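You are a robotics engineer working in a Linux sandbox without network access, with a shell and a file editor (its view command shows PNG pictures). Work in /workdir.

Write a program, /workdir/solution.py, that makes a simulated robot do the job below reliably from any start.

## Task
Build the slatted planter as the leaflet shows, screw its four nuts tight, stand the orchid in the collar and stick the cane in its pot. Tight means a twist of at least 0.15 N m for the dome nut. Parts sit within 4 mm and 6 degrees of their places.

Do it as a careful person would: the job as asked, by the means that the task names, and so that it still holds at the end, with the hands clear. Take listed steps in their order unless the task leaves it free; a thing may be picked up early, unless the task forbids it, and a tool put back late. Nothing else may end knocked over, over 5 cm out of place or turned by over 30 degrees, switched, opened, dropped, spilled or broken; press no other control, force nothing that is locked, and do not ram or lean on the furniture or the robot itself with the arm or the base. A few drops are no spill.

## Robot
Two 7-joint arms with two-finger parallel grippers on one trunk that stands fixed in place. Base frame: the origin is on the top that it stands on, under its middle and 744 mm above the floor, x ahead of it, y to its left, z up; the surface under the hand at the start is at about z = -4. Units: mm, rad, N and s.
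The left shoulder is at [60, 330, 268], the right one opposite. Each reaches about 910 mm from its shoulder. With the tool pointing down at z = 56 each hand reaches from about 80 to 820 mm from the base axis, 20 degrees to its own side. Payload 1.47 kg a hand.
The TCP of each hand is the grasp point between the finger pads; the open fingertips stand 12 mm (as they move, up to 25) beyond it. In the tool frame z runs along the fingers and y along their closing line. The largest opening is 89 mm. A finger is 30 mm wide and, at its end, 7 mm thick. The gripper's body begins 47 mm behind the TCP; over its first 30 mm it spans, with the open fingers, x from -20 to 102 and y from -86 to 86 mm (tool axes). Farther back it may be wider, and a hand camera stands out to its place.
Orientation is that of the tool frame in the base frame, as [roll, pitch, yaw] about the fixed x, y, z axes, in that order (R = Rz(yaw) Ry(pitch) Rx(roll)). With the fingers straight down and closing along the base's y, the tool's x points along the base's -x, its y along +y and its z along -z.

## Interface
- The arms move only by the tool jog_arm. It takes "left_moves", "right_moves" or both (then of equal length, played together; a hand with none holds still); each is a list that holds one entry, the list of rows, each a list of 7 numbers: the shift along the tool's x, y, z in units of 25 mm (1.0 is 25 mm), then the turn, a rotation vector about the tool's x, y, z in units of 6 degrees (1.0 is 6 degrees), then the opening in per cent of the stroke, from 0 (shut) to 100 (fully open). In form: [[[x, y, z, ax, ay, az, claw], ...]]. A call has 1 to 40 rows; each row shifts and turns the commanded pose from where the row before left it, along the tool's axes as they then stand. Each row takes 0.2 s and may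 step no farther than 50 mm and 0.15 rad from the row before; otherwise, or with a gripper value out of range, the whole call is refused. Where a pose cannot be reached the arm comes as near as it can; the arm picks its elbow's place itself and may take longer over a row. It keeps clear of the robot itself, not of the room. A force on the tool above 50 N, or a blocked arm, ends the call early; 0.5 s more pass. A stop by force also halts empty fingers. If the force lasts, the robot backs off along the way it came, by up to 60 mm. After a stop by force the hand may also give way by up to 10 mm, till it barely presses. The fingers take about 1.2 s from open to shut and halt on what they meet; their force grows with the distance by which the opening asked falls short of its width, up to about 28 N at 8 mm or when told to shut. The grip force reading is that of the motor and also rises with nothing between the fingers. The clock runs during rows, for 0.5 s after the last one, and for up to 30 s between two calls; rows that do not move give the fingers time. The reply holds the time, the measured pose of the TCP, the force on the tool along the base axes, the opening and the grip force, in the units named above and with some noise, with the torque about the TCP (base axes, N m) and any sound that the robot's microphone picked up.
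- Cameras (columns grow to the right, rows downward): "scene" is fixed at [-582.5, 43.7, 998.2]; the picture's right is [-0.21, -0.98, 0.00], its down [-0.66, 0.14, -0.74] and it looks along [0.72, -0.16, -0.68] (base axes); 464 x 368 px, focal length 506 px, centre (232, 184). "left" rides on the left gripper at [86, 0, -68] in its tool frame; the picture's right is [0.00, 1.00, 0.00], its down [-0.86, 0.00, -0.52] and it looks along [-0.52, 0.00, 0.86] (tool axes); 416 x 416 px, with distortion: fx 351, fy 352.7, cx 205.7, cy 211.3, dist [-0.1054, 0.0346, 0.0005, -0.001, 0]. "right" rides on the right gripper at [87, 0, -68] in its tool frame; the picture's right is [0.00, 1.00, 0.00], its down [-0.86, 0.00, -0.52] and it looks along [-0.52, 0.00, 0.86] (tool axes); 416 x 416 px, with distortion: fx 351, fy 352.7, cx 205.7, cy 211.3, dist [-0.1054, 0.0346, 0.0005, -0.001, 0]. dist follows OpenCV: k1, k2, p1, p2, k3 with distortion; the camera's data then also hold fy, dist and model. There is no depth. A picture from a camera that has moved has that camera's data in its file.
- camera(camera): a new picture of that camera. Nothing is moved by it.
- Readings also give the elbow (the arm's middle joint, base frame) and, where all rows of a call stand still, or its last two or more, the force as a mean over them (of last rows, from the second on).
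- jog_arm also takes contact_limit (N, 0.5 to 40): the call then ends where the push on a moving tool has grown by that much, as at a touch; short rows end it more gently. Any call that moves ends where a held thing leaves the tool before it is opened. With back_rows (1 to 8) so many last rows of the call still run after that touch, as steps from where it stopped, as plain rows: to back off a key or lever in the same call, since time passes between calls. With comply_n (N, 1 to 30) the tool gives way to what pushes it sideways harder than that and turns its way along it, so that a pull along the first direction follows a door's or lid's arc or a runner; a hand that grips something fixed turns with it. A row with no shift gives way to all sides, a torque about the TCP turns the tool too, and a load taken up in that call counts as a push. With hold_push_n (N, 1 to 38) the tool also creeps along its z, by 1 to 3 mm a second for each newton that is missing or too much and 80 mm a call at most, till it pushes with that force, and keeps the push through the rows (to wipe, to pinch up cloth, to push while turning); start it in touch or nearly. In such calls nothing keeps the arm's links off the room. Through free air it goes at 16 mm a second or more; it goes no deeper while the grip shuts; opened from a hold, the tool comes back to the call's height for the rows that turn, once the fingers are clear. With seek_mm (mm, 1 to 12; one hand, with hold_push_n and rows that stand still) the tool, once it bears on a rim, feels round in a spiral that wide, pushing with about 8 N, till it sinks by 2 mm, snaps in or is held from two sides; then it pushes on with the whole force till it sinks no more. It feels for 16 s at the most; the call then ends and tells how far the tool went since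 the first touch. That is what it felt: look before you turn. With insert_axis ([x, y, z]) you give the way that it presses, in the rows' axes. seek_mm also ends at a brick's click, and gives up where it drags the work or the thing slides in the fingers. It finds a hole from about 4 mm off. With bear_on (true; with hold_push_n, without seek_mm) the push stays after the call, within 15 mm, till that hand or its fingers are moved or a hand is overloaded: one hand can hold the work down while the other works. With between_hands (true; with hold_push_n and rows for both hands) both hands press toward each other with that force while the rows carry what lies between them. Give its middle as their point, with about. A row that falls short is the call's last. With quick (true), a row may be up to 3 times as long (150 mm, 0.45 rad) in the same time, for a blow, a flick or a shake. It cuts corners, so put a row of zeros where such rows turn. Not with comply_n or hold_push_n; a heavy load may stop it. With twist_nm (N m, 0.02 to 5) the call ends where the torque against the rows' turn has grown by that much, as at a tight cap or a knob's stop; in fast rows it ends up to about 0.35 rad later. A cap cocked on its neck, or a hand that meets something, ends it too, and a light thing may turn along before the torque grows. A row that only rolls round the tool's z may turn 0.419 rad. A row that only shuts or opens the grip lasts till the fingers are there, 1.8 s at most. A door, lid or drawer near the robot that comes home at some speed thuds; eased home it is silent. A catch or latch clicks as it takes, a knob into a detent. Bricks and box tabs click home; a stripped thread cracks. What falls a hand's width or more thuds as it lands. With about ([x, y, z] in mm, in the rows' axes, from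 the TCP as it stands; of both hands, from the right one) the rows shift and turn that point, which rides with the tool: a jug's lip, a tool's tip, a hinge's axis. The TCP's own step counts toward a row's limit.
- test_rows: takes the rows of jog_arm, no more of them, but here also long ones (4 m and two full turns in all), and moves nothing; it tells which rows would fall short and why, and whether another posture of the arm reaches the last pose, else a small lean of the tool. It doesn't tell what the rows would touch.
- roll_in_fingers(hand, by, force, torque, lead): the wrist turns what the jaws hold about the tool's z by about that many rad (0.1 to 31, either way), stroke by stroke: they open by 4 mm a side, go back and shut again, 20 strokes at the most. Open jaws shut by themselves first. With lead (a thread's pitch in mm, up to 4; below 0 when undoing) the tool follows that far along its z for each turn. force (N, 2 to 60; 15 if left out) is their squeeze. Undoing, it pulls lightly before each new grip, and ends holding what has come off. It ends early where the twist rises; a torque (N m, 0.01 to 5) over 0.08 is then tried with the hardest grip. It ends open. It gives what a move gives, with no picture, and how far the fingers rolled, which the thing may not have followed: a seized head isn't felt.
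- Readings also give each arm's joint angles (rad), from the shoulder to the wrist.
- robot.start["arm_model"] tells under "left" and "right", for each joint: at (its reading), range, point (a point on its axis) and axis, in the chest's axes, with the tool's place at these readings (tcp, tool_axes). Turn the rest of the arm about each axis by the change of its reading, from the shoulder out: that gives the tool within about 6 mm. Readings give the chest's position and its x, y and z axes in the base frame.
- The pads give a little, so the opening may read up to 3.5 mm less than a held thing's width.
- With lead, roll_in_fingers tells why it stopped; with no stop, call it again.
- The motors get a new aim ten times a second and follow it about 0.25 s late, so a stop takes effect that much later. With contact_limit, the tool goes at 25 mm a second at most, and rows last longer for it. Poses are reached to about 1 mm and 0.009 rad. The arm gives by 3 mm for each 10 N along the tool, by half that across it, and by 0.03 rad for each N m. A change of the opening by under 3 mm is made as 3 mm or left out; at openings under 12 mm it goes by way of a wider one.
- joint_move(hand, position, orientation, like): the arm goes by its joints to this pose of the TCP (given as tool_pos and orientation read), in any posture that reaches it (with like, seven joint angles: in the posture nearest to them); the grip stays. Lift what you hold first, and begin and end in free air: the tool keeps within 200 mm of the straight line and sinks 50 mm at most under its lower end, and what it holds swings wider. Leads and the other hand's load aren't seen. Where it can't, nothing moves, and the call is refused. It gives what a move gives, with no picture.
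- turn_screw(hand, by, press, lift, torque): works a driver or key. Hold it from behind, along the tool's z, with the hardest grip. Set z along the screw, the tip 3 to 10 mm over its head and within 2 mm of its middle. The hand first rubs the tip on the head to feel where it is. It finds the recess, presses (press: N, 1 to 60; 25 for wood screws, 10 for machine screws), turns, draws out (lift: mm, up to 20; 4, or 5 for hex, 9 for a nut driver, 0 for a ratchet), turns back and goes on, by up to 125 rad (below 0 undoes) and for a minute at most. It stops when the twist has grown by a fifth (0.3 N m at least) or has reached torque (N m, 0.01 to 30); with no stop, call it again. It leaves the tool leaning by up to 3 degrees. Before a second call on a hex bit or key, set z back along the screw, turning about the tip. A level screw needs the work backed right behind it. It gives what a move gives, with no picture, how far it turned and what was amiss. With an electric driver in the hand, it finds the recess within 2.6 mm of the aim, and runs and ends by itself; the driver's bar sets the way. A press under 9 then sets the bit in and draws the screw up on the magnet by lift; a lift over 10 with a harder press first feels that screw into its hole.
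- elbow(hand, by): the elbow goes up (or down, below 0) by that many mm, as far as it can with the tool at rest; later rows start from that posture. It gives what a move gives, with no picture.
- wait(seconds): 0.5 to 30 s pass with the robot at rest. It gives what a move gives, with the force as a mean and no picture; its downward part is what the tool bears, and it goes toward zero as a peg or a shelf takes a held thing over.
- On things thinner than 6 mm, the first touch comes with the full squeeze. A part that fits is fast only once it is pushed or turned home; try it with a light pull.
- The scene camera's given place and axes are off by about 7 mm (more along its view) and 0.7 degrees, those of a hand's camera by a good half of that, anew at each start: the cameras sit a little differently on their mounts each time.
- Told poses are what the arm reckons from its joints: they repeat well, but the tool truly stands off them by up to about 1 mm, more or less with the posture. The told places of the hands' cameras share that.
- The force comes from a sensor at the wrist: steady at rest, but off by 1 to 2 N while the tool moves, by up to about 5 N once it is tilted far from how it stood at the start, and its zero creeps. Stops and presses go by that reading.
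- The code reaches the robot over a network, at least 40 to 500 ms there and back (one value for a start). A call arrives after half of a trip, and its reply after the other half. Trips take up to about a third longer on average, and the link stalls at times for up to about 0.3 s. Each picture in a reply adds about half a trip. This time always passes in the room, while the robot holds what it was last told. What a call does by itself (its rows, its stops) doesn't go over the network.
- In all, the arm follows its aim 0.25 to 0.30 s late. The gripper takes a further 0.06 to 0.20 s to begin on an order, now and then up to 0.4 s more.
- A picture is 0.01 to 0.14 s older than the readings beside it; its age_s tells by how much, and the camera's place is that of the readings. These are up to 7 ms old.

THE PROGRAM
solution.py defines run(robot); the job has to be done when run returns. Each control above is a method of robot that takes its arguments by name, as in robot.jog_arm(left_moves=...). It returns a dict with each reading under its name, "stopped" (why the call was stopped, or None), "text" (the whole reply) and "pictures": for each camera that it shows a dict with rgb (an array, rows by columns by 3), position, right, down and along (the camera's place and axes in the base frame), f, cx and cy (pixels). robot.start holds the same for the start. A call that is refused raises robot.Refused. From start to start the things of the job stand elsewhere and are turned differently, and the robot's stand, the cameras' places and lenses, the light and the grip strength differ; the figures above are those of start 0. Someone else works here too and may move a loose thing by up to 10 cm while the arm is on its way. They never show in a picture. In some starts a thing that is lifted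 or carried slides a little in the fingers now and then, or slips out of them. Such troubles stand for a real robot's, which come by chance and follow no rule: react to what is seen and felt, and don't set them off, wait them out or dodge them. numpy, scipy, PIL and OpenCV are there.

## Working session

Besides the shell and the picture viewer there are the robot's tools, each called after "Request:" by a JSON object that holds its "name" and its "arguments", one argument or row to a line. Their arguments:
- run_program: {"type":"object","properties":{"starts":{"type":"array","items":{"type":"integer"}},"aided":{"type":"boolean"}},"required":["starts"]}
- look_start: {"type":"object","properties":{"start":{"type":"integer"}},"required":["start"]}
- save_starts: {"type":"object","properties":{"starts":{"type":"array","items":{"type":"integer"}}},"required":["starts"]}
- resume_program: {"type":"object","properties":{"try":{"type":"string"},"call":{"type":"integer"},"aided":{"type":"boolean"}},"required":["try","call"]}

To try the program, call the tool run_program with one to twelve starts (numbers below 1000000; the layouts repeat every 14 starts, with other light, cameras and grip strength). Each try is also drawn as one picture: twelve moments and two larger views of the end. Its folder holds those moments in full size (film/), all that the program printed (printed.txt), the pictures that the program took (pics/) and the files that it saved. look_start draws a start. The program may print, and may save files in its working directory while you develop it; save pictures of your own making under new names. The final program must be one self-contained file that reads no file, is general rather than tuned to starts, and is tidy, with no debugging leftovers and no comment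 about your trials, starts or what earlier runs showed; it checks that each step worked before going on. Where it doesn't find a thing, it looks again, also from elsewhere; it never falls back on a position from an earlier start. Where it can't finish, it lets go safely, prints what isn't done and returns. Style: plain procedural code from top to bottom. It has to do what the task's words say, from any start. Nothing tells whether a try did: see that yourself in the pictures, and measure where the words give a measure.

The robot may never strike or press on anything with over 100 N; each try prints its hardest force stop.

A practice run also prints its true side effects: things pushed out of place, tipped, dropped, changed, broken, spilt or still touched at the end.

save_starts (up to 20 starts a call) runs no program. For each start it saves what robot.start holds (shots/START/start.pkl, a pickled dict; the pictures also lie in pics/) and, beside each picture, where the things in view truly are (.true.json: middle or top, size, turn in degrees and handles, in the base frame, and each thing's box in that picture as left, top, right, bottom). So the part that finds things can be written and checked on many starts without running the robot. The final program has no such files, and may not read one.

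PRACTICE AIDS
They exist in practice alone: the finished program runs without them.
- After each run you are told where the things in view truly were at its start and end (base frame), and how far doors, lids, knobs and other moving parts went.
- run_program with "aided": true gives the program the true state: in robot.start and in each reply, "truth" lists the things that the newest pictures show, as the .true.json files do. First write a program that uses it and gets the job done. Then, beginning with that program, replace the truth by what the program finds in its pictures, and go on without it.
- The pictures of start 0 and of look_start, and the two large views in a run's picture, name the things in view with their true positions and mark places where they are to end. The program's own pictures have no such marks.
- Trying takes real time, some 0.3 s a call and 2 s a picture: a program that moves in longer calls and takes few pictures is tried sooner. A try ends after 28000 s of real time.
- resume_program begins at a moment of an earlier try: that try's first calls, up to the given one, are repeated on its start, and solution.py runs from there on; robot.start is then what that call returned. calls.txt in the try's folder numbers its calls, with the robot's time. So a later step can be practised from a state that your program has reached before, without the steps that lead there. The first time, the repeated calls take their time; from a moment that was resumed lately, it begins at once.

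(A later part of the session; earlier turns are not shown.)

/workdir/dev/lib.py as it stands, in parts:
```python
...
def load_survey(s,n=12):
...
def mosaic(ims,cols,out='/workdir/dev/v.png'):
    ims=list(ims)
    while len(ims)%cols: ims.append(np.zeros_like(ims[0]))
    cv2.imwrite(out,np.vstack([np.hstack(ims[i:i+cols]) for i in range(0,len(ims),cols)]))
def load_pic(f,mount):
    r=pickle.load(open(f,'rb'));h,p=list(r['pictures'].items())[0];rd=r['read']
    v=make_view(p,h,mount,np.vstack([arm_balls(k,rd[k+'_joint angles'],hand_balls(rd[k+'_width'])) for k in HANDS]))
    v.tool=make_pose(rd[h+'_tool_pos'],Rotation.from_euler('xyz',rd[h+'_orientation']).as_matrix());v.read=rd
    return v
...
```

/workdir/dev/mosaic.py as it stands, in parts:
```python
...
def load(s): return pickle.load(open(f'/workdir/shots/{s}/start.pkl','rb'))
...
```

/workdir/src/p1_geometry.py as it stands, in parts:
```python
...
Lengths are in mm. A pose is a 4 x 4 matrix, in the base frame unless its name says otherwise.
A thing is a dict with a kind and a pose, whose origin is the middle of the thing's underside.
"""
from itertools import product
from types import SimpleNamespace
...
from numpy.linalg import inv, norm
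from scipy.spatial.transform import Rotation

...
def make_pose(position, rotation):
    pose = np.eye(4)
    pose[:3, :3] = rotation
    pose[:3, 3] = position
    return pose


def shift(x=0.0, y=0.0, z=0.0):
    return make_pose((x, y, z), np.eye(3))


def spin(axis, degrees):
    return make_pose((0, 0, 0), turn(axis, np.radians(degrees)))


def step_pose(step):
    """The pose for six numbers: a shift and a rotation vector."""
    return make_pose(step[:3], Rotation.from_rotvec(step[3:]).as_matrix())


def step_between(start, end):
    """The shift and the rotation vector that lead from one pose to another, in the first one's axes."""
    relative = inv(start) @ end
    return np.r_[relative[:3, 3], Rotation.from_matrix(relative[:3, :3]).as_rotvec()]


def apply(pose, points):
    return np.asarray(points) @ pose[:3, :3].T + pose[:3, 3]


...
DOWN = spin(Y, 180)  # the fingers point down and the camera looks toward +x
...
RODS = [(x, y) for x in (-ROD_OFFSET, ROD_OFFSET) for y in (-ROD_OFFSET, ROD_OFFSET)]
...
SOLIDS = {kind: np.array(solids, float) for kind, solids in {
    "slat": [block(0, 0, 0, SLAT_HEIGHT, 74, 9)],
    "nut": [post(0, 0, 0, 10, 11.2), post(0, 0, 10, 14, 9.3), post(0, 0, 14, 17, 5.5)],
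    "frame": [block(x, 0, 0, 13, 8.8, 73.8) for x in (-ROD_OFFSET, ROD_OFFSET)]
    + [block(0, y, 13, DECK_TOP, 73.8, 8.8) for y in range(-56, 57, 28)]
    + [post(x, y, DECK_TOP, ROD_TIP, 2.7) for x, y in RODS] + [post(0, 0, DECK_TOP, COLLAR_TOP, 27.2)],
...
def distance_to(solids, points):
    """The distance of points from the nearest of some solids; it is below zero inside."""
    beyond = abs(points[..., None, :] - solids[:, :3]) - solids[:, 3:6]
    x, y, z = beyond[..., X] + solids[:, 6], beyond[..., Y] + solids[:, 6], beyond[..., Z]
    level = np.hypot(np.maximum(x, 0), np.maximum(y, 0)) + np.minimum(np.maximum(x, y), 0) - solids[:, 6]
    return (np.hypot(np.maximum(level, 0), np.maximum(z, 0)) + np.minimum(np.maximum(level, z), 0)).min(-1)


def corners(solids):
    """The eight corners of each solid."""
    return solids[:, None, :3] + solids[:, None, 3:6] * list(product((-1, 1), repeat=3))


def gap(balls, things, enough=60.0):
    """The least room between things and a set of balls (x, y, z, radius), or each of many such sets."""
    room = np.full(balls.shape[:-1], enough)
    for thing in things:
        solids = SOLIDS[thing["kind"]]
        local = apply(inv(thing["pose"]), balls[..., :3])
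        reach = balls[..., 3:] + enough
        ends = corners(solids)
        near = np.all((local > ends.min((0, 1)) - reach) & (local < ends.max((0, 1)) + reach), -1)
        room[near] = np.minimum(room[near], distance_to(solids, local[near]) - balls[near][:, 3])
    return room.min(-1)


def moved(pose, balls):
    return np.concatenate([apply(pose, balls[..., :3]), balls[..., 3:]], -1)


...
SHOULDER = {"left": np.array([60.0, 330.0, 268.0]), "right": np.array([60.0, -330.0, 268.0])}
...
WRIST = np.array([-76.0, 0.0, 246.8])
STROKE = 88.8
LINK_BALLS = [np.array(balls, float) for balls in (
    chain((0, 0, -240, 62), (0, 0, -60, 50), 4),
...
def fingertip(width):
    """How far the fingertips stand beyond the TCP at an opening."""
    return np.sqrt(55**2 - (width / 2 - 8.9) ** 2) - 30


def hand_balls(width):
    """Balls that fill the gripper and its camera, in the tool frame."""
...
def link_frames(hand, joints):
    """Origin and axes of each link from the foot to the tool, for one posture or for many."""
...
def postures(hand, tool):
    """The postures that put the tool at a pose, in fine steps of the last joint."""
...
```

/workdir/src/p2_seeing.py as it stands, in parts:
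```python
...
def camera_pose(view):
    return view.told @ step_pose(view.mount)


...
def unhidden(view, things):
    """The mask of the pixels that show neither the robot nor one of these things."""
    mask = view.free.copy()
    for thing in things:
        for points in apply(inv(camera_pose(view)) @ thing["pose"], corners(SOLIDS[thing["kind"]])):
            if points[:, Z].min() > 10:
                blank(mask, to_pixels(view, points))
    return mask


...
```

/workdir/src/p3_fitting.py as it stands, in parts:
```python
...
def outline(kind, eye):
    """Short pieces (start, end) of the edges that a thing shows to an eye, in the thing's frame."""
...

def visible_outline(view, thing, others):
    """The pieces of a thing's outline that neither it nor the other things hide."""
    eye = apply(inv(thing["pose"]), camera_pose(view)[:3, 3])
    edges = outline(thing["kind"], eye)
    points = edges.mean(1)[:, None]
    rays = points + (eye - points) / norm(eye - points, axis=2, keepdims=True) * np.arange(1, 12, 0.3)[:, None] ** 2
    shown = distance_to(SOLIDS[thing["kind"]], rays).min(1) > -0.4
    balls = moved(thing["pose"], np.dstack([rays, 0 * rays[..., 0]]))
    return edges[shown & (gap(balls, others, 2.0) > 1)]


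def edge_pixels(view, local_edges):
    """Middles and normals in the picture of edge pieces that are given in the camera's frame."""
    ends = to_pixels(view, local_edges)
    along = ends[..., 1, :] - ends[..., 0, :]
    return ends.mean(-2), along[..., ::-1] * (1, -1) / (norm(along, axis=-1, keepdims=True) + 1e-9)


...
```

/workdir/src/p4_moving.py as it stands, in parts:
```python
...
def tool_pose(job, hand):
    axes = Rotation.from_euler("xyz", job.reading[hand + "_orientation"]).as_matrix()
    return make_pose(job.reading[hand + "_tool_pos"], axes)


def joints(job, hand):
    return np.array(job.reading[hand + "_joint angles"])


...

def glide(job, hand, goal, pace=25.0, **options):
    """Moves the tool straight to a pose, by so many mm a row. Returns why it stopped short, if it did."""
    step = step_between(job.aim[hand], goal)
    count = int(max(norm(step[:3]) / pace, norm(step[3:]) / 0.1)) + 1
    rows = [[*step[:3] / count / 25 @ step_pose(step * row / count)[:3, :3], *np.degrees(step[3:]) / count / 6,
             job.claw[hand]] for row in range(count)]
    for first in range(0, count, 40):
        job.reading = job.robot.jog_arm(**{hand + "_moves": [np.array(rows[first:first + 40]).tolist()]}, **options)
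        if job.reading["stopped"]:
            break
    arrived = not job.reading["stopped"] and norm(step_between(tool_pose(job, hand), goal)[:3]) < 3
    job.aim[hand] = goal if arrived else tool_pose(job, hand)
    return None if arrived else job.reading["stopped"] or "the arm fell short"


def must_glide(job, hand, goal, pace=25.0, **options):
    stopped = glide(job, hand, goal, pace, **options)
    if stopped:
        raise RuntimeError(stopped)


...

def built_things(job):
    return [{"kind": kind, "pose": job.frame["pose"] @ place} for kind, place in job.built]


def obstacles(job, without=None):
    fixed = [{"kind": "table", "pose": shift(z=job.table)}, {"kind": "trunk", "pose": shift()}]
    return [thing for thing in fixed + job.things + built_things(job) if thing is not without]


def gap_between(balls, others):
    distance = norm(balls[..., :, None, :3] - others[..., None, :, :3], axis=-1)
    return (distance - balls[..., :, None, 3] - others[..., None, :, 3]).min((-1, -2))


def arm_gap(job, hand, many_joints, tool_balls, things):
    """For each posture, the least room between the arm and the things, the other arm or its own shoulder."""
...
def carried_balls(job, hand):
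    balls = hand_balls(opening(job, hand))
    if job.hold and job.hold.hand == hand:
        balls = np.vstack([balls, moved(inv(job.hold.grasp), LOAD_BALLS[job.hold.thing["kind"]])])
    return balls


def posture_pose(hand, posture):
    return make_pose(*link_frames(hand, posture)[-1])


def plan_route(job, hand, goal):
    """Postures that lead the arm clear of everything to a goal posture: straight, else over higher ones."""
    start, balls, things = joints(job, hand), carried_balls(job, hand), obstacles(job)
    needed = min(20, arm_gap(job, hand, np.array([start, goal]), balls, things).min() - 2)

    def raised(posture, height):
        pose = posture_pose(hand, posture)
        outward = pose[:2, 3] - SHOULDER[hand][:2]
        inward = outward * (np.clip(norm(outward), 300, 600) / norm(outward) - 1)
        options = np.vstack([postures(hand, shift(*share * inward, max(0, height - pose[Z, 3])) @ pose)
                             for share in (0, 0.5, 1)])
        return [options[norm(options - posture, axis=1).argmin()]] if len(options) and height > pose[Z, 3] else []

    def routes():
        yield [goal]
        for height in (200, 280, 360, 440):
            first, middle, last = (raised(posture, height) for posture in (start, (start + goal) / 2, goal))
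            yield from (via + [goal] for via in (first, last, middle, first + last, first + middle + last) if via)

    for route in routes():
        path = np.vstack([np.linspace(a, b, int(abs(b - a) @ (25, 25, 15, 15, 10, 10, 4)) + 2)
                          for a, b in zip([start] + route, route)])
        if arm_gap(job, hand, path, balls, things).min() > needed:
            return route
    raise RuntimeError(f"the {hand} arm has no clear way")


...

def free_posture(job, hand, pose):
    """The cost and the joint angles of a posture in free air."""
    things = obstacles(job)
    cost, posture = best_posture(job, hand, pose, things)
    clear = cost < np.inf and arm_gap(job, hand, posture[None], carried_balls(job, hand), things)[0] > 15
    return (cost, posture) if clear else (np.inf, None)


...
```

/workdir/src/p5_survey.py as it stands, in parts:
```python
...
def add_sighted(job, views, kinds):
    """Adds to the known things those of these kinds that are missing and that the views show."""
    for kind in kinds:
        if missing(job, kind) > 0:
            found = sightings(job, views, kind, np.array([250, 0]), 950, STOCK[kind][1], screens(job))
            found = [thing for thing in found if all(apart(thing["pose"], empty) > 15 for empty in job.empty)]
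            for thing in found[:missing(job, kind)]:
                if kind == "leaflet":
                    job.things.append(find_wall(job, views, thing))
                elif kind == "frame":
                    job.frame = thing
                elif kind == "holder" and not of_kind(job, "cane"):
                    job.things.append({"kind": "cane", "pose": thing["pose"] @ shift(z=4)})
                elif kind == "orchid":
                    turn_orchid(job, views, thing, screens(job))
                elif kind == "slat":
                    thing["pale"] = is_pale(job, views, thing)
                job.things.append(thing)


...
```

View /workdir/start0/pics/000_scene.png

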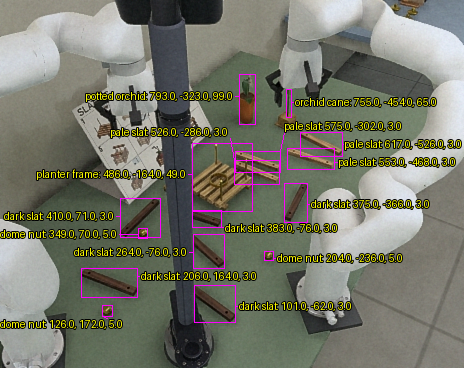

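```bash
cd /workdir && tail -n 42 runs/011_start8/printed.txt | cut -c1-260; cat dev/t7.py
```

```text
  best_hold 3.76 right (205.0 -324.0 -4.7 h126.0 t0.0) pick 3.60 grasp (-9.0 0.0 27.8 h180.0 t0.0) [0.1s]
  #176 400s jog_a r [506.6  -1.2 179.2] F [-0.1, -0.2, -0.7] w 60.0 0.1 q    
  #177 404s joint r [ 210.  -331.7  200.6] F [-0.2, -0.6, -0.2] w 60.0 0.1 q [ 1.05 -0.79 -0.58  2.68  2.71 -1.2   1.73]   
  #178 405s joint r [ 210.2 -331.3  107.8] F [-0.2, -0.3, -0.1] w 60.0 0.0 q [ 1.04 -0.59 -0.71  2.84  2.63 -0.84  1.72]   
  travel err [-0.09 -0.02 -0.25] [0.2s]
  #179 pic
  fit slat (206.3 -320.5 -4.5 h125.1 t0.0) d[ 2.08 -3.17  0.24  0.    0.01 -0.9 ] share 1.00 [0.2s]
  #180 408s jog_a r [ 210.5 -331.3  108. ] F [0.0, -0.2, 0.1] w 32.0 0.2 q    
  #181 409s jog_a r [ 212.  -327.8   53.4] F [-0.1, -0.4, 0.2] w 32.0 0.2 q    
  glide err [0.49 0.02 0.11] [-0.09 -0.    0.08] [0.0s]
  #182 412s jog_a r [ 211.4 -328.    23.6] F [-0.2, -0.3, 0.0] w 32.0 0.0 q  {'contact_limit': 5}  
  glide err [-0.11 -0.18  0.31] [-0.03 -0.06  0.08] [0.0s]
  #183 414s jog_a r [ 211.5 -328.    23.6] F [-0.2, -0.6, 0.2] w 18.0 27.6 q    
  #184 416s jog_a r [ 211.3 -327.9   68.3] F [-0.1, -0.3, -0.3] w 18.0 27.7 q    
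  glide err [-0.21 -0.08  0.01] [-0.03 -0.06  0.08] [0.0s]
CRASH Traceback (most recent call last):
  File "solution.py", line 1253, in run
    try: _run(robot)
         ~~~~^^^^^^^
  File "solution.py", line 1192, in run
    step(job, *arguments)
    ~~~~^^^^^^^^^^^^^^^^^
  File "solution.py", line 1245, in g
    step(j,*a)
    ~~~~^^^^^^
  File "solution.py", line 1162, in lay_slat
    place = fetch(job, "slat", [place, place @ spin(Z, 180)], tips + 28, pale=layer % 2 == 1)
  File "solution.py", line 1106, in fetch
    travel(job, hold.hand, over)
    ~~~~~~^^^^^^^^^^^^^^^^^^^^^^
  File "solution.py", line 1225, in g
    t=_tm.process_time();r=f(*a,**k);m=show(r,*a,**k)
                           ~^^^^^^^^
  File "solution.py", line 729, in travel
    for posture in plan_route(job, hand, goal):
                   ~~~~~~~~~~^^^^^^^^^^^^^^^^^
  File "solution.py", line 724, in plan_route
    raise RuntimeError(f"the {hand} arm has no clear way")
RuntimeError: the right arm has no clear way

END real 402s calls 184
                                                                                                                                                                                                                                                                    
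from lib import *
ims=[]
for s in map(int,sys.argv[1:]):
    job,V,T=load_survey(s)
    known=[];t0=time.time();out=[]
    for kind,cell,n in(('leaflet',8,1),('frame',4,1),('holder',4,1),('orchid',4,1),('slat',3,10),('nut',3,4)):
        F=sightings(job,V,kind,np.array([300,0]),850,cell,known)
        o=kind+':'
        for f in F[:n+1]:
            e=min([apart(f['pose'],t['pose']) for t in T if t['kind']==kind] or [0])
            o+=' %.2f'%f['score']+('(%d)'%e if e>7 else '')
            if kind=='leaflet': o+=' %s %d'%(f['pose'][:2,3],heading(f['pose'][:,0]))
        if kind=='orchid': turn_orchid(job,V,F[0],known)
        if kind in('orchid','frame'): o+=' dyaw %d'%heading((inv([t for t in T if t['kind']==kind][0]['pose'])@F[0]['pose'])[:,0])
        out.append(o);known+=F[:n]
        if kind=='leaflet': wall=find_wall(job,V,F[0]);r=inv(F[0]['pose'])@wall['pose'];out.append('wall %d %d'%(norm(r[:2,3]),heading(r[:,0])))
    print(s,' | '.join(out),round(time.time()-t0))
    g=make_grid((400,0),900,4);m=level_map(job,V,[v.free for v in V],'table',g,0)
    im=cv2.cvtColor((m*200).astype('u1'),cv2.COLOR_GRAY2BGR)
    for t in known+[wall,dict(kind='trunk',pose=shift())]:
        for pts in apply(t['pose'],corners(SOLIDS[t['kind']][:1 if t['kind'] in('leaflet',) else 9])):
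            cv2.polylines(im,[cv2.convexHull(((pts[:,:2]-g[0,0])/4)[:,::-1].round().astype(np.int32))],True,(0,0,255),1)
    ims.append(im[::-1,::-1][30:-60])
mosaic(ims,4,f'/workdir/dev/v{sys.argv[1]}.png')
```

```bash
cd /workdir && ls runs/003_start8 runs/007_start8 runs/008* runs/009* runs/010* | head -120; ls dev; cat dev/t11.py
```

```text
runs/003_start8:
c0.pkl
c1.pkl
c2.pkl
calls.txt
f0.pkl
f1.pkl
f2.pkl
f3.pkl
f4.pkl
film
film.png
g0.pkl
g1.pkl
g2.pkl
g3.pkl
n0.pkl
n1.pkl
n2.pkl
o0.pkl
o1.pkl
o2.pkl
o3.pkl
pics
printed.txt
solution.py

runs/007_start8:
a0.pkl
a1.pkl
a2.pkl
a3.pkl
a4.pkl
a5.pkl
a6.pkl
calls.txt
film
film.png
pics
printed.txt
s10.pkl
s110.pkl
s38.pkl
s5.pkl
solution.py

runs/008_start8:
a0.pkl
a1.pkl
a2.pkl
a3.pkl
a4.pkl
a5.pkl
calls.txt
film
film.png
pics
printed.txt
solution.py

runs/009_start1:
calls.txt
film
film.png
pics
printed.txt
solution.py
state00.pkl
state01.pkl
state02.pkl
v0004.pkl
v0006.pkl
v0008.pkl
v0010.pkl
v0012.pkl
v0014.pkl
v0016.pkl
v0018.pkl
v0020.pkl
v0022.pkl
v0024.pkl
v0026.pkl
v0029.pkl
v0031.pkl
v0033.pkl
v0035.pkl
v0037.pkl
v0039.pkl
v0042.pkl
v0045.pkl
v0047.pkl
v0049.pkl
v0051.pkl
v0053.pkl
v0055.pkl
v0057.pkl
v0062.pkl
v0070.pkl
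v0079.pkl
v0086.pkl
v0090.pkl

runs/010_start1:
calls.txt
film
film.png
pics
printed.txt
solution.py
state01.pkl
state02.pkl
v0059.pkl
v0061.pkl
v0063.pkl
v0065.pkl
v0067.pkl
v0069.pkl
v0071.pkl
v0073.pkl
v0075.pkl
a.png
b.png
base.py
build.py
c.png
cam.py
debug.py
e1.py
e2.py
e3.py
e4.py
e4r.py
e5.py
fit0.py
fix8.npy
fix8b.npy
kin.py
lib.py
m0.png
m1.png
m2.png
m3.png
mosaic.py
o1.txt
o2.txt
show.py
t1.py
t10.py
t11.py
t12.py
t2.py
t3.py
t4.py
t5.py
t6.py
t7.py
t8.py
t9.py
v.png
v0.png
v2.png
v7.png
x1.py
x2.py
from lib import *
import lib
st,_=pickle.load(open('../runs/009_start1/state01.pkl','rb'))
V=[]
for f in sorted(glob.glob('../runs/009_start1/v*.pkl')):
    n=int(f[-8:-4])
    if 44<n<58: V.append(load_pic(f,st['mount']['right']))
m8=np.load('fix8.npy');V8=[load_pic(f'../runs/003_start8/f{i}.pkl',m8) for i in range(5)]
names='run deck collar ro rod rt tip hw hl pitch off'.split()
def model(p):
    run,deck,col,ro,rr,rt,tip,hw,hl,pitch,off=p;R=[(x*off,y*off) for x in(-1,1) for y in(-1,1)]
    SOLIDS['frame']=np.array([block(x,0,0,run,hw,hl) for x in(-off,off)]+[block(0,k*pitch,run,deck,hl,hw) for k in range(-2,3)]+[post(x,y,deck,tip,2.6) for x,y in R]+[post(0,0,deck,col,ro)])
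    DRUMS['frame']=[(x,y,32,rr,93,rr) for x,y in R]+[(x,y,97,rt,tip,rt) for x,y in R]+[(0,0,deck,ro,col,ro)]
for V,F in((V,st['frame']['pose']@shift(z=2)),(V8,shift(467,-45,-4.4)@spin(Z,158))):
  p=np.array([13,26,36,27.2,2.8,3,104,9,74,28,56.])
  for it in range(7):
    model(p);t=dict(kind='frame',pose=F)
    M=[match_edges(v,t,[],3 if it<2 else 2) for v in V]
    # numeric jacobian wrt shape through nearest model points
    def res(dp,step):
        model(p+dp);out=[]
        for m,i0 in zip(M,I):
            eye=apply(inv(F),camera_pose(m.view)[:3,3]);P=outline('frame',eye).mean(1)
            P=P[norm(m.points[:,None]-P,axis=2).argmin(1)]
            out.append(m.weights*misfit(SimpleNamespace(**dict(vars(m),points=P)),F@step_pose(step[:6]),step[6:]))
        return np.concatenate(out)
    I=M;sig=np.r_[np.ones(11)*2,np.repeat((10,.02,5,.01),3)]
    r=res(0,np.zeros(12));J=np.array([(res(e[:11],e[11:])-r)/1e-4 for e in np.diag(sig)*1e-4]).T
    W=1/(1+(r/.5)**2)*(abs(J).max(1)<1e3);H=J.T@(J*W[:,None])+np.eye(23);d=-sig*np.linalg.solve(H,J.T@(W*r))
    p+=d[:11];F=F@step_pose(d[11:17]);V[0].mount+=d[17:]
  print(dict(zip(names,p.round(2).tolist())),F[:3,3],V[0].mount,np.median(abs(r)))
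np.save('fix8b.npy',m8)
```

```bash
cd /workdir/dev && cat > t13.py <<'E'
from lib import *
m=np.load('fix8b.npy');job,_,T=load_survey(8,0) if 0 else load_survey(8)
o=[t for t in T if t['kind']=='orchid'][0]
ims=[]
for i in range(4):
    v=load_pic(f'../runs/003_start8/o{i}.pkl',m)
    r=pickle.load(open(f'../runs/003_start8/o{i}.pkl','rb'))
    print([ (t['centre'],t['yaw'],t.get('size')) for t in r.get('truth') or [] if 'potted' in t['name']],v.tool[:3,3])
    ims.append(cv2.resize(v.lens['rgb'],None,fx=1.6,fy=1.6,interpolation=cv2.INTER_CUBIC)[::-1,::-1,::-1])
print(o)
mosaic(ims,2)
E
python3 t13.py
```

```text
[([526.0, -403.0, 99.0], -166.0, [146.0, 55.0, 206.0])] [ 479.2 -217.1  228.5]
[([526.0, -403.0, 99.0], -166.0, [146.0, 55.0, 206.0])] [ 512.6 -346.7  272. ]
[([526.0, -403.0, 99.0], -166.0, [146.0, 55.0, 206.0])] [ 531.3 -422.4  280.9]
[([526.0, -403.0, 99.0], -166.0, [146.0, 55.0, 206.0])] [ 581.3 -389.3  271.7]
{'kind': 'orchid', 'pose': array([[  -0.97,    0.24,    0.  ,  516.01],
       [  -0.24,   -0.97,    0.  , -405.49],
       [   0.  ,    0.  ,    1.  ,   -4.  ],
       [   0.  ,    0.  ,    0.  ,    1.  ]]), 'name': 'potted orchid'}
```

View /workdir/dev/v.png

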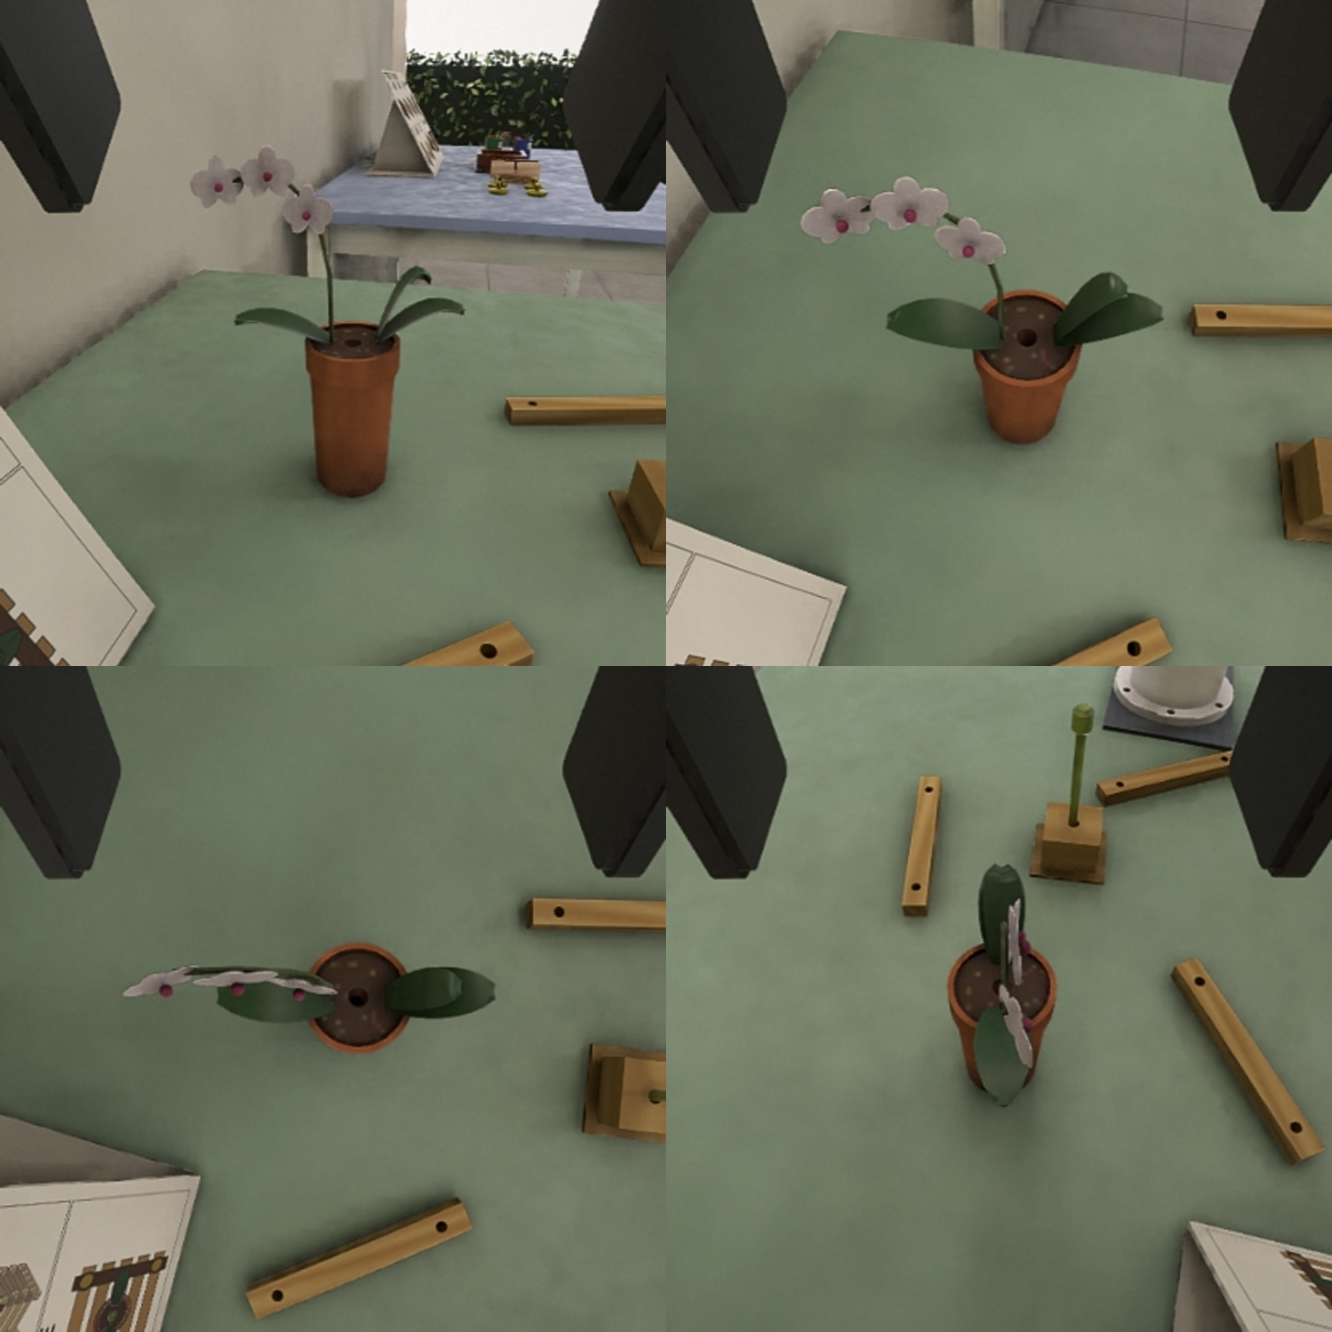

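```bash
cd /workdir/dev && cat > t14.py <<'E'
from lib import *
SOLIDS['plant']=SOLIDS['orchid'][3:];SOLIDS['pot']=SOLIDS['orchid'][:3]
plant=[dict(kind='plant',pose=shift())];pot=[dict(kind='pot',pose=shift())]
stack=[dict(kind='slat',pose=shift(z=-26)@spin(Z,90*(l%2==0))@shift(0,s*56,26+14*l)) for l in (2,3,4) for s in(-1,1)]+[dict(kind='nut',pose=shift(x,y,70)) for x,y in RODS]
def cover(g,w):
    p=apply(inv(g),np.linspace((0,0,82),(0,0,98),17));t=fingertip(w)
    return np.sum((abs(p[:,0])<13)&(p[:,2]<t-2)&(p[:,2]>t-36))
for phi in (0,20,40,55,70,80,90,100,110,130,180):
  for lean in (15,30,45,55,65,75,-30,-45):
    best=(-99,)
    for h,depth in product((84,87,90,93,96,99,102),(2,5,8,12)):
        g=spin(Z,phi)@shift(z=h)@spin(Y,lean)@DOWN@shift(z=depth-fingertip(55))
        c=cover(g,55)
        if c<12: continue
        B=np.vstack([moved(g@shift(z=-b),hand_balls(66)) for b in(0,10,20,30)]);C=moved(g,hand_balls(55))
        a=min(gap(B,plant),gap(C,plant));s=min(gap(B,stack),gap(C,stack))
        if min(a,s)>best[0]: best=(min(a,s),a,s,h,depth,c,gap(B,pot))
    if best[0]>-3: print(phi,lean,np.array(best))
E
python3 t14.py
```

```text
0 30 [-2.3  -2.3  26.61 93.    8.   12.    5.32]
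0 45 [-0.91 -0.91 27.55 99.   12.   14.    5.3 ]
0 55 [  0.18   0.18  27.05 102.    12.    12.     5.34]
0 65 [-2.29 -2.29 13.12 93.    5.   13.    5.3 ]
0 75 [-2.2  -2.2   5.83 93.    5.   17.    5.3 ]
20 30 [-2.72 -2.72 26.05 96.   12.   14.    5.3 ]
20 45 [-1.92 -1.92 22.69 90.    5.   13.    5.3 ]
20 55 [ -1.24  -1.24  26.7  102.    12.    12.     5.34]
40 15 [-1.91 -1.91 18.88 96.   12.   13.    5.3 ]
40 75 [-2.92 -2.92 -0.94 87.    5.   17.    5.3 ]
55 75 [-0.79  0.87 -0.79 87.    8.   17.    5.33]
70 65 [-0.56 -0.56  5.87 84.   12.   17.    5.3 ]
70 75 [-0.81 -0.81 -0.24 87.    2.   12.    5.33]
80 55 [-2.59 -2.59  7.22 84.    2.   14.    5.31]
80 65 [-0.58 -0.58  5.49 84.   12.   17.    5.3 ]
80 75 [-1.73 -1.73 -0.48 87.    5.   17.    5.3 ]
90 65 [-1.87 -1.87  6.05 84.   12.   17.    5.3 ]
90 75 [-1.29 -0.06 -1.29 84.    2.   13.    5.3 ]
110 75 [-2.97 -2.97 -1.02 87.    5.   17.    5.3 ]
180 -30 [ 0.21  0.21 26.23 90.    5.   12.    5.3 ]
180 -45 [-0.38 -0.38 22.96 87.    2.   12.    5.36]
```

```bash
cd /workdir/dev && cat > t14b.py <<'E'
exec(open('t14.py').read().split('for phi in')[0])
H6,H5=hand_balls(65),hand_balls(55)
for phi,leans in ((0,(15,25,35,45,55,65)),(20,(25,45,55)),(40,(15,25,45)),(60,(45,55,65)),(75,(45,55,60,65,70)),(90,(45,55,60,65,70)),(105,(55,65)),(180,(-10,-15,-20,-25,-35,-45)),(160,(-15,-25,-35)),(140,(-15,-25,-35)),):
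  for lean in leans:
    best=(-99,)
    for h,depth in product(range(68,108,2),(0,4,8,12,16)):
        g=spin(Z,phi)@shift(z=h)@spin(Y,lean)@DOWN@shift(z=depth-fingertip(55))
        c=cover(g,55)
        if c<7: continue
        B=np.vstack([moved(g@shift(z=-b),H6) for b in(0,10,20,30)]);C=moved(g,H5)
        a=min(gap(B,plant),gap(C,plant));s=min(gap(B,stack),gap(C,stack))
        if min(a,s)>best[0]: best=(min(a,s),a,s,h,depth,c,gap(B,pot));w=H5[gap(C[:,None],plant).argmin()],H6[gap(B[:len(H6),None],stack).argmin()]
    if best[0]>-3: print(phi,lean,np.array(best),*w)
E
python3 t14b.py; cat e5.py; grep -v '^ *$' ../runs/008_start8/printed.txt | cut -c1-220 | head -40
```

```text
0 25 [  0.23   0.23  32.82 106.    16.     8.     4.82] [ 92.   0. -84.  20.] [-12.5   36.    16.68   3.7 ]
0 35 [  2.78   2.78  33.14 104.    12.     7.     4.82] [-12.   6. -55.   8.] [-12.5   36.    16.68   3.7 ]
0 45 [  3.33   3.33  31.18 100.     8.     7.     4.86] [  0.   6. -55.   8.] [-12.5   36.    16.68   3.7 ]
0 55 [  3.61   3.61  27.69 102.     8.     7.     4.82] [-12.   6. -55.   8.] [ -8.    43.5  -26.32   8.  ]
0 65 [-0.83 -0.83 15.8  96.    4.    7.    4.81] [-12.   6. -55.   8.] [ -8.    43.5  -26.32   8.  ]
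20 25 [  2.37   2.37  31.44 106.    16.     8.     4.82] [ 92.   0. -84.  20.] [12.5  36.   16.68  3.7 ]
20 45 [  0.56   0.56  32.32 106.    12.     7.     4.8 ] [  0.   -27.75 -52.12  14.  ] [ -5.33 -41.5   -6.99   7.33]
20 55 [  0.19   0.19  29.82 106.    12.     8.     4.83] [  0.   -27.75 -52.12  14.  ] [ -5.33 -41.5   -6.99   7.33]
40 15 [  0.12   0.12  24.14 106.    16.     7.     4.91] [-12.5  -31.    -5.24   3.7 ] [-12.5  -36.    16.68   3.7 ]
60 55 [-0.5  -0.5   2.64 74.    0.    8.    4.8 ] [  8.   -38.5  -24.24   8.  ] [-12.5  -36.     4.68   3.7 ]
60 65 [ 2.96  2.98  2.96 78.    0.   10.    4.81] [ 12.5  -31.   -17.24   3.7 ] [-12.5  -36.     4.68   3.7 ]
75 45 [-0.76 -0.65 -0.76 70.   12.    7.    4.8 ] [ 92.   0. -84.  20.] [ -4.   -40.5    2.68   7.  ]
75 55 [ 2.71  2.71  3.87 74.    0.    8.    4.8 ] [ 12.5  -31.   -11.24   3.7 ] [-12.5  -36.     4.68   3.7 ]
75 60 [ 3.73  3.73  3.83 76.    4.   10.    4.8 ] [ 12.5  -31.   -17.24   3.7 ] [ -4.   -40.5    2.68   7.  ]
75 65 [ 2.87  2.87  3.18 80.    8.   13.    4.8 ] [ 12.5  -31.   -17.24   3.7 ] [-12. -42. -55.   8.]
75 70 [ 1.04  1.82  1.04 82.    0.    8.    4.8 ] [12.5  31.   12.76  3.7 ] [-12. -42. -55.   8.]
90 45 [ 0.51  0.51  3.18 70.    4.    7.    4.8 ] [ 12.5   31.   -11.24   3.7 ] [-4.   40.5   2.68  7.  ]
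90 55 [ 1.9   1.9   4.41 74.    4.    8.    4.83] [12.5  31.   -5.24  3.7 ] [-4.   40.5   2.68  7.  ]
90 60 [ 2.61  3.74  2.61 74.    4.    8.    4.8 ] [12.5  31.   -5.24  3.7 ] [  0.    50.5  -32.32  12.  ]
90 65 [ 1.77  2.18  1.77 78.    4.   11.    4.82] [12.5  31.    0.76  3.7 ] [  0.    50.5  -32.32  12.  ]
90 70 [ 0.45  0.45  0.92 82.    8.   14.    4.81] [12.5  31.   -5.24  3.7 ] [  0.    50.5  -32.32  12.  ]
105 55 [-0.81 -0.81  0.09 74.   16.    8.    4.8 ] [  8.    38.5  -24.24   8.  ] [-4.   40.5   2.68  7.  ]
105 65 [ 1.05  1.64  1.05 76.    0.    9.    4.81] [12.5  31.   -5.24  3.7 ] [-12.  42. -55.   8.]
180 -15 [ 1.32  1.32 31.72 88.    0.    8.    4.82] [-45.   0. -92.  17.] [12.5  36.   16.68  3.7 ]
180 -20 [  7.26   7.26  33.43 106.    16.     7.     4.86] [-45.   0. -92.  17.] [12.5  36.   16.68  3.7 ]
180 -25 [  4.5    4.5   32.82 106.    16.     8.     4.82] [ 12.   6. -55.   8.] [12.5  36.   16.68  3.7 ]
180 -35 [  2.78   2.78  33.14 104.    12.     7.     4.82] [ 12.   6. -55.   8.] [12.5  36.   16.68  3.7 ]
180 -45 [  3.33   3.33  31.18 100.     8.     7.     4.86] [  0.  -6. -55.   8.] [12.5  36.   16.68  3.7 ]
160 -15 [ 2.15  2.15 25.89 88.    0.    8.    4.82] [-45.   0. -92.  17.] [ 12.5  -36.    16.68   3.7 ]
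160 -25 [  4.53   4.53  31.44 106.    16.     8.     4.82] [ 12.  -6. -55.   8.] [-12.5   36.    16.68   3.7 ]
160 -35 [  0.39   0.39  31.84 104.    12.     7.     4.82] [  0.   -27.75 -52.12  14.  ] [ 12.5  -36.    16.68   3.7 ]
140 -15 [  0.12   0.12  24.14 106.    16.     7.     4.91] [ 12.5  -31.    -5.24   3.7 ] [ 12.5  -36.    16.68   3.7 ]
def jm(robot,h,p,R):
    p=np.array(p,float);Q=postures(h,p,R)
    m=np.minimum(Q-JOINT_LOW,JOINT_HIGH-Q).min(1)
    q=Q[np.argmin(Q[:,2]**2+.3*Q[:,4]**2+100*np.maximum(0,0.15-m))]
    try: r=note(robot.joint_move(hand=h,position=p.tolist(),orientation=Rot.from_matrix(R).as_euler('xyz').tolist(),like=q.tolist()))
    except robot.Refused as e: print('refused',e); return
    C[h]=(p,R);print('jm',q.round(2),r['stopped'],other(r))
def run(robot):
    note(robot.start)
    jm(robot,'left',[400,150,300],down(180))
    jm(robot,'right',[400,-130,330],down(90,59));pic(robot,'right','a0')
    jm(robot,'left',[400,150,300],down(90));pic(robot,'right','a1')
    mv(robot,'left',*C['left'],22);pic(robot,'right','a2')
    jm(robot,'left',[400,150,300],down(-90));pic(robot,'right','a3')
    jm(robot,'left',[520,330,200],down(180))
    jm(robot,'right',[330,-350,420],down(90,55));pic(robot,'right','a4')
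    jm(robot,'left',[250,30,200],down(120))
    jm(robot,'right',[480,-335,420],down(122,55));pic(robot,'right','a5')
    jm(robot,'left',[480,100,130],down(150))
    jm(robot,'right',[300,-20,760],down(100,0));pic(robot,'right','a6')
    print(' '*2500)
jm [ 0.49 -0.32 -0.    2.16 -0.    1.3   0.49] None 
jm [ 0.15 -0.43 -0.11  2.44  1.04  1.3   1.22] None 
jm [ 0.49 -0.32  0.    2.16  0.    1.3  -1.08] None 
mv [400. 150. 300.] err [-0.2 -0.2 -0.5] [-0.004  0.002  0.002] F [0.0, 0.0, 0.0] M [0.01, -0.01, 0.0] w 19.2 0.0   t 15.2
jm [ 0.49 -0.32  0.    2.16  0.    1.3   2.06] None 
jm [ 0.   -0.   -0.    2.13 -0.    1.02 -0.  ] None 
jm [-0.66 -0.39 -0.08  2.08  0.74  2.07  1.  ] None 
jm [ 1.01 -0.36 -0.    2.48 -0.    1.02 -0.04] None 
jm [-0.45  0.37  0.1   1.2   0.68  2.28  0.93] None 
jm [ 0.5   0.15  0.    2.15 -0.    0.83 -0.02] None 
Traceback (most recent call last):
  File "solution.py", line 127, in run
    jm(robot,'right',[300,-20,760],down(100,0));pic(robot,'right','a6')
    ~~^^^^^^^^^^^^^^^^^^^^^^^^^^^^^^^^^^^^^^^^^
  File "solution.py", line 111, in jm
    q=Q[np.argmin(Q[:,2]**2+.3*Q[:,4]**2+100*np.maximum(0,0.15-m))]
        ~~~~~~~~~^^^^^^^^^^^^^^^^^^^^^^^^^^^^^^^^^^^^^^^^^^^^^^^^^
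ValueError: attempt to get argmin of an empty sequence
```

```bash
cd /workdir && cp -r src src_bak1 && python3 - <<'E'
import re
def sub(f,a,b,n=1):
    s=open(f).read();assert s.count(a)>=1,(f,a);open(f,'w').write(s.replace(a,b) if n==0 else s.replace(a,b,n))
def between(f,a,b,new):
    s=open(f).read();i=s.index(a);j=s.index(b,i) if b else len(s);open(f,'w').write(s[:i]+new+s[j:])
P1,P2,P3,P4,P5,P6,P7=[f'src/{n}.py' for n in 'p1_geometry p2_seeing p3_fitting p4_moving p5_survey p6_handling p7_job'.split()]
sub(P1,'''A thing is a dict with a kind and a pose, whose origin is the middle of the thing's underside.
''','''A thing is a dict with a kind and a pose, whose origin is the middle of the thing's underside.
The frame also has parts: the kind of each thing that is fitted to it, with its place on it.
''')
sub(P1,'from scipy.spatial','from scipy.sparse.csgraph import dijkstra\nfrom scipy.spatial')
sub(P1,'''def gap(balls, things, enough=60.0):''','''def members(things):
    """The things, each followed by the parts that are fitted to it."""
    return [{"kind": kind, "pose": thing["pose"] @ place} for thing in things
            for kind, place in [(thing["kind"], shift()), *thing.get("parts", [])]]


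def gap(balls, things, enough=60.0):''')
between(P1,'''    for thing in things:
        solids = SOLIDS[thing["kind"]]
        local''','''    return room.min(-1)''','''    for thing in members(things):
        local = apply(inv(thing["pose"]), balls[..., :3])
        middle, half = BOUNDS[thing["kind"]]
        near = (abs(local - middle) - half).max(-1) < balls[..., 3] + room
        if near.any():
            room[near] = np.minimum(room[near], distance_to(SOLIDS[thing["kind"]], local[near]) - balls[near][:, 3])
''')
sub(P1,'''def members(things):''','''BOUNDS = {kind: ((corners(solids).max((0, 1)) + corners(solids).min((0, 1))) / 2, np.ptp(corners(solids), (0, 1)) / 2)
          for kind, solids in SOLIDS.items()}


def members(things):''')
sub(P2,'''    for thing in things:
        for points in apply(inv''','''    for thing in members(things):
        for points in apply(inv''')
between(P3,'def visible_outline','def edge_pixels','''def visible_outline(view, thing, others):
    """The pieces of the outline of a thing and its parts that neither these nor the other things hide."""
    eye = camera_pose(view)[:3, 3]
    edges = np.vstack([apply(part["pose"], outline(part["kind"], apply(inv(part["pose"]), eye)))
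                       for part in members([thing])])
    points = edges.mean(1)[:, None]
    rays = points + (eye - points) / norm(eye - points, axis=2, keepdims=True) * np.arange(1, 12, 0.3)[:, None] ** 2
    balls = np.dstack([rays, 0 * rays[..., 0]])
    return apply(inv(thing["pose"]), edges[(gap(balls, [thing], 0.0) > -0.4) & (gap(balls, others, 1.1) > 1)])


''')
between(P4,'def glide(','def must_glide','''def jog(job, hand, step, count, **options):
    """Shifts and turns the tool by a step, in so many rows. Returns why it stopped short, if it did."""
    goal = job.aim[hand] @ step_pose(step)
    rows = [[*step[:3] / count / 25 @ step_pose(step * row / count)[:3, :3], *np.degrees(step[3:]) / count / 6,
             job.claw[hand]] for row in range(count)]
    for first in range(0, count, 40):
        job.reading = job.robot.jog_arm(**{hand + "_moves": [np.array(rows[first:first + 40]).tolist()]}, **options)
        if job.reading["stopped"]:
            break
    arrived = not job.reading["stopped"] and norm(step_between(tool_pose(job, hand), goal)[:3]) < 5
    job.aim[hand] = goal if arrived else tool_pose(job, hand)
    return None if arrived else job.reading["stopped"] or "the arm fell short"


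def glide(job, hand, goal, pace=25.0, **options):
    """Moves the tool straight to a pose, by so many mm a row. Returns why it stopped short, if it did."""
    step = step_between(job.aim[hand], goal)
    return jog(job, hand, step, int(max(norm(step[:3]) / pace, norm(step[3:]) / 0.1)) + 1, **options)


''')
between(P4,'def built_things','def gap_between','''def obstacles(job, without=None):
    fixed = [{"kind": "table", "pose": shift(z=job.table)}, {"kind": "trunk", "pose": shift()}]
    return [thing for thing in fixed + job.things if thing is not without]


''')
between(P4,'def plan_route','def free_posture','''def waypoints(hand, pose, like):
    """Postures like a given one, with the tool raised from a pose, drawn into easy reach or swung aside."""
    outward = pose[:2, 3] - SHOULDER[hand][:2]
    for height, share in product((200, 280, 360, 440), (0, 0.5, 1)):
        options = postures(hand, shift(*share * outward * (430 / norm(outward) - 1), height - pose[Z, 3]) @ pose)
        if len(options) and height > min(pose[Z, 3], 400):
            nearest = options[norm(options - like, axis=1).argmin()]
            yield from (nearest + swing * np.eye(7)[0] for swing in (0, -0.6, 0.6) if abs(nearest[0] + swing) < 3)


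def plan_route(job, hand, goal):
    """Postures that lead the arm clear of everything to a goal posture. A carried plant stays upright."""
    start, balls, things = joints(job, hand), carried_balls(job, hand), obstacles(job)
    ends = np.array([start, goal])
    room_at_ends = arm_gap(job, hand, ends, balls, things) - 2
    with_plant = job.hold and job.hold.hand == hand and job.hold.thing["kind"] == "orchid"

    def clear(first, second):
        path = np.linspace(first, second, int(abs(second - first) @ LEVERS / 20) + 2)
        if with_plant and (link_frames(hand, path)[-1][1] @ job.hold.grasp[Z, :3])[:, Z].min() < 0.9:
            return False
        needed = np.minimum(20, (room_at_ends + abs(path[:, None] - ends) @ LEVERS / 25).min(1))
        return all(np.all(arm_gap(job, hand, path[::skip], balls, things) > needed[::skip]) for skip in (6, 1))

    if clear(start, goal):
        return [goal]
    first, middle, last = (posture_pose(hand, posture) for posture in (start, ends.mean(0), goal))
    halfway = first @ step_pose(step_between(first, last) / 2)
    seeds = [(first, start), (last, goal)] + [(make_pose(middle[:3, 3], (spin(Z, degrees) @ halfway)[:3, :3]),
                                               ends.mean(0)) for degrees in (0, 180)]
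    stops = np.vstack([ends, *(stop for pose, like in seeds for stop in waypoints(hand, pose, like))])
    lengths = norm((stops[:, None] - stops) * LEVERS, axis=2) + 80
    cramped = 2 + np.flatnonzero(arm_gap(job, hand, stops, balls, things)[2:] < min(20, room_at_ends.min()))
    lengths[cramped], passable = np.inf, set()
    for _ in range(400):
        distances, before = dijkstra(lengths, indices=0, return_predecessors=True)
        if distances[1] == np.inf:
            break
        route = [1]
        while route[0]:
            route.insert(0, before[route[0]])
        for leg in zip(route, route[1:]):
            if leg not in passable and not clear(*stops[list(leg)]):
                lengths[leg] = np.inf
                break
            passable.add(leg)
        else:
            return list(stops[route[1:]])
    raise RuntimeError(f"the {hand} arm has no clear way")


def legs(hand, start, goal):
    """Splits a move of the joints till the tool keeps near a straight line in each piece."""
    places = link_frames(hand, np.linspace(start, goal, 9))[-1][0]
    bulge = norm(places - np.linspace(places[0], places[-1], 9), axis=1).max()
    if bulge < 150 and places[:, Z].min() > places[[0, -1], Z].min() - 35:
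        return [goal]
    return legs(hand, start, (start + goal) / 2) + legs(hand, (start + goal) / 2, goal)


def travel(job, hand, goal):
    """Takes the arm to a posture."""
    for stop in plan_route(job, hand, goal):
        for posture in legs(hand, joints(job, hand), stop):
            pose = posture_pose(hand, posture)
            angles = Rotation.from_matrix(pose[:3, :3]).as_euler("xyz")
            job.reading = job.robot.joint_move(hand=hand, position=pose[:3, 3].tolist(), orientation=angles.tolist(),
                                               like=posture.tolist())
            job.aim[hand] = tool_pose(job, hand) if job.reading["stopped"] else pose
            job.parked.discard(hand)
            if job.reading["stopped"]:
                raise RuntimeError(job.reading["stopped"])


''')
sub(P1,'STROKE = 88.8\n','LEVERS = np.array([500, 500, 300, 300, 200, 200, 80])  # roughly how far a radian of each joint moves the hand\nSTROKE = 88.8\n')
sub(P5,'job.frame = thing\n','job.frame, thing["parts"] = thing, job.built\n')
E
grep -n "built" src/*.py
```

```text
src/p5_survey.py:14:    return STOCK[kind][0] - len(of_kind(job, kind)) - sum(built == kind for built, _ in job.built)
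src/p5_survey.py:73:                    job.frame, thing["parts"] = thing, job.built
src/p7_job.py:55:                job.built.append(("slat", place))
src/p7_job.py:63:    job = SimpleNamespace(robot=robot, reading=robot.start, table=-4.0, table_colour={}, things=[], built=[],
```

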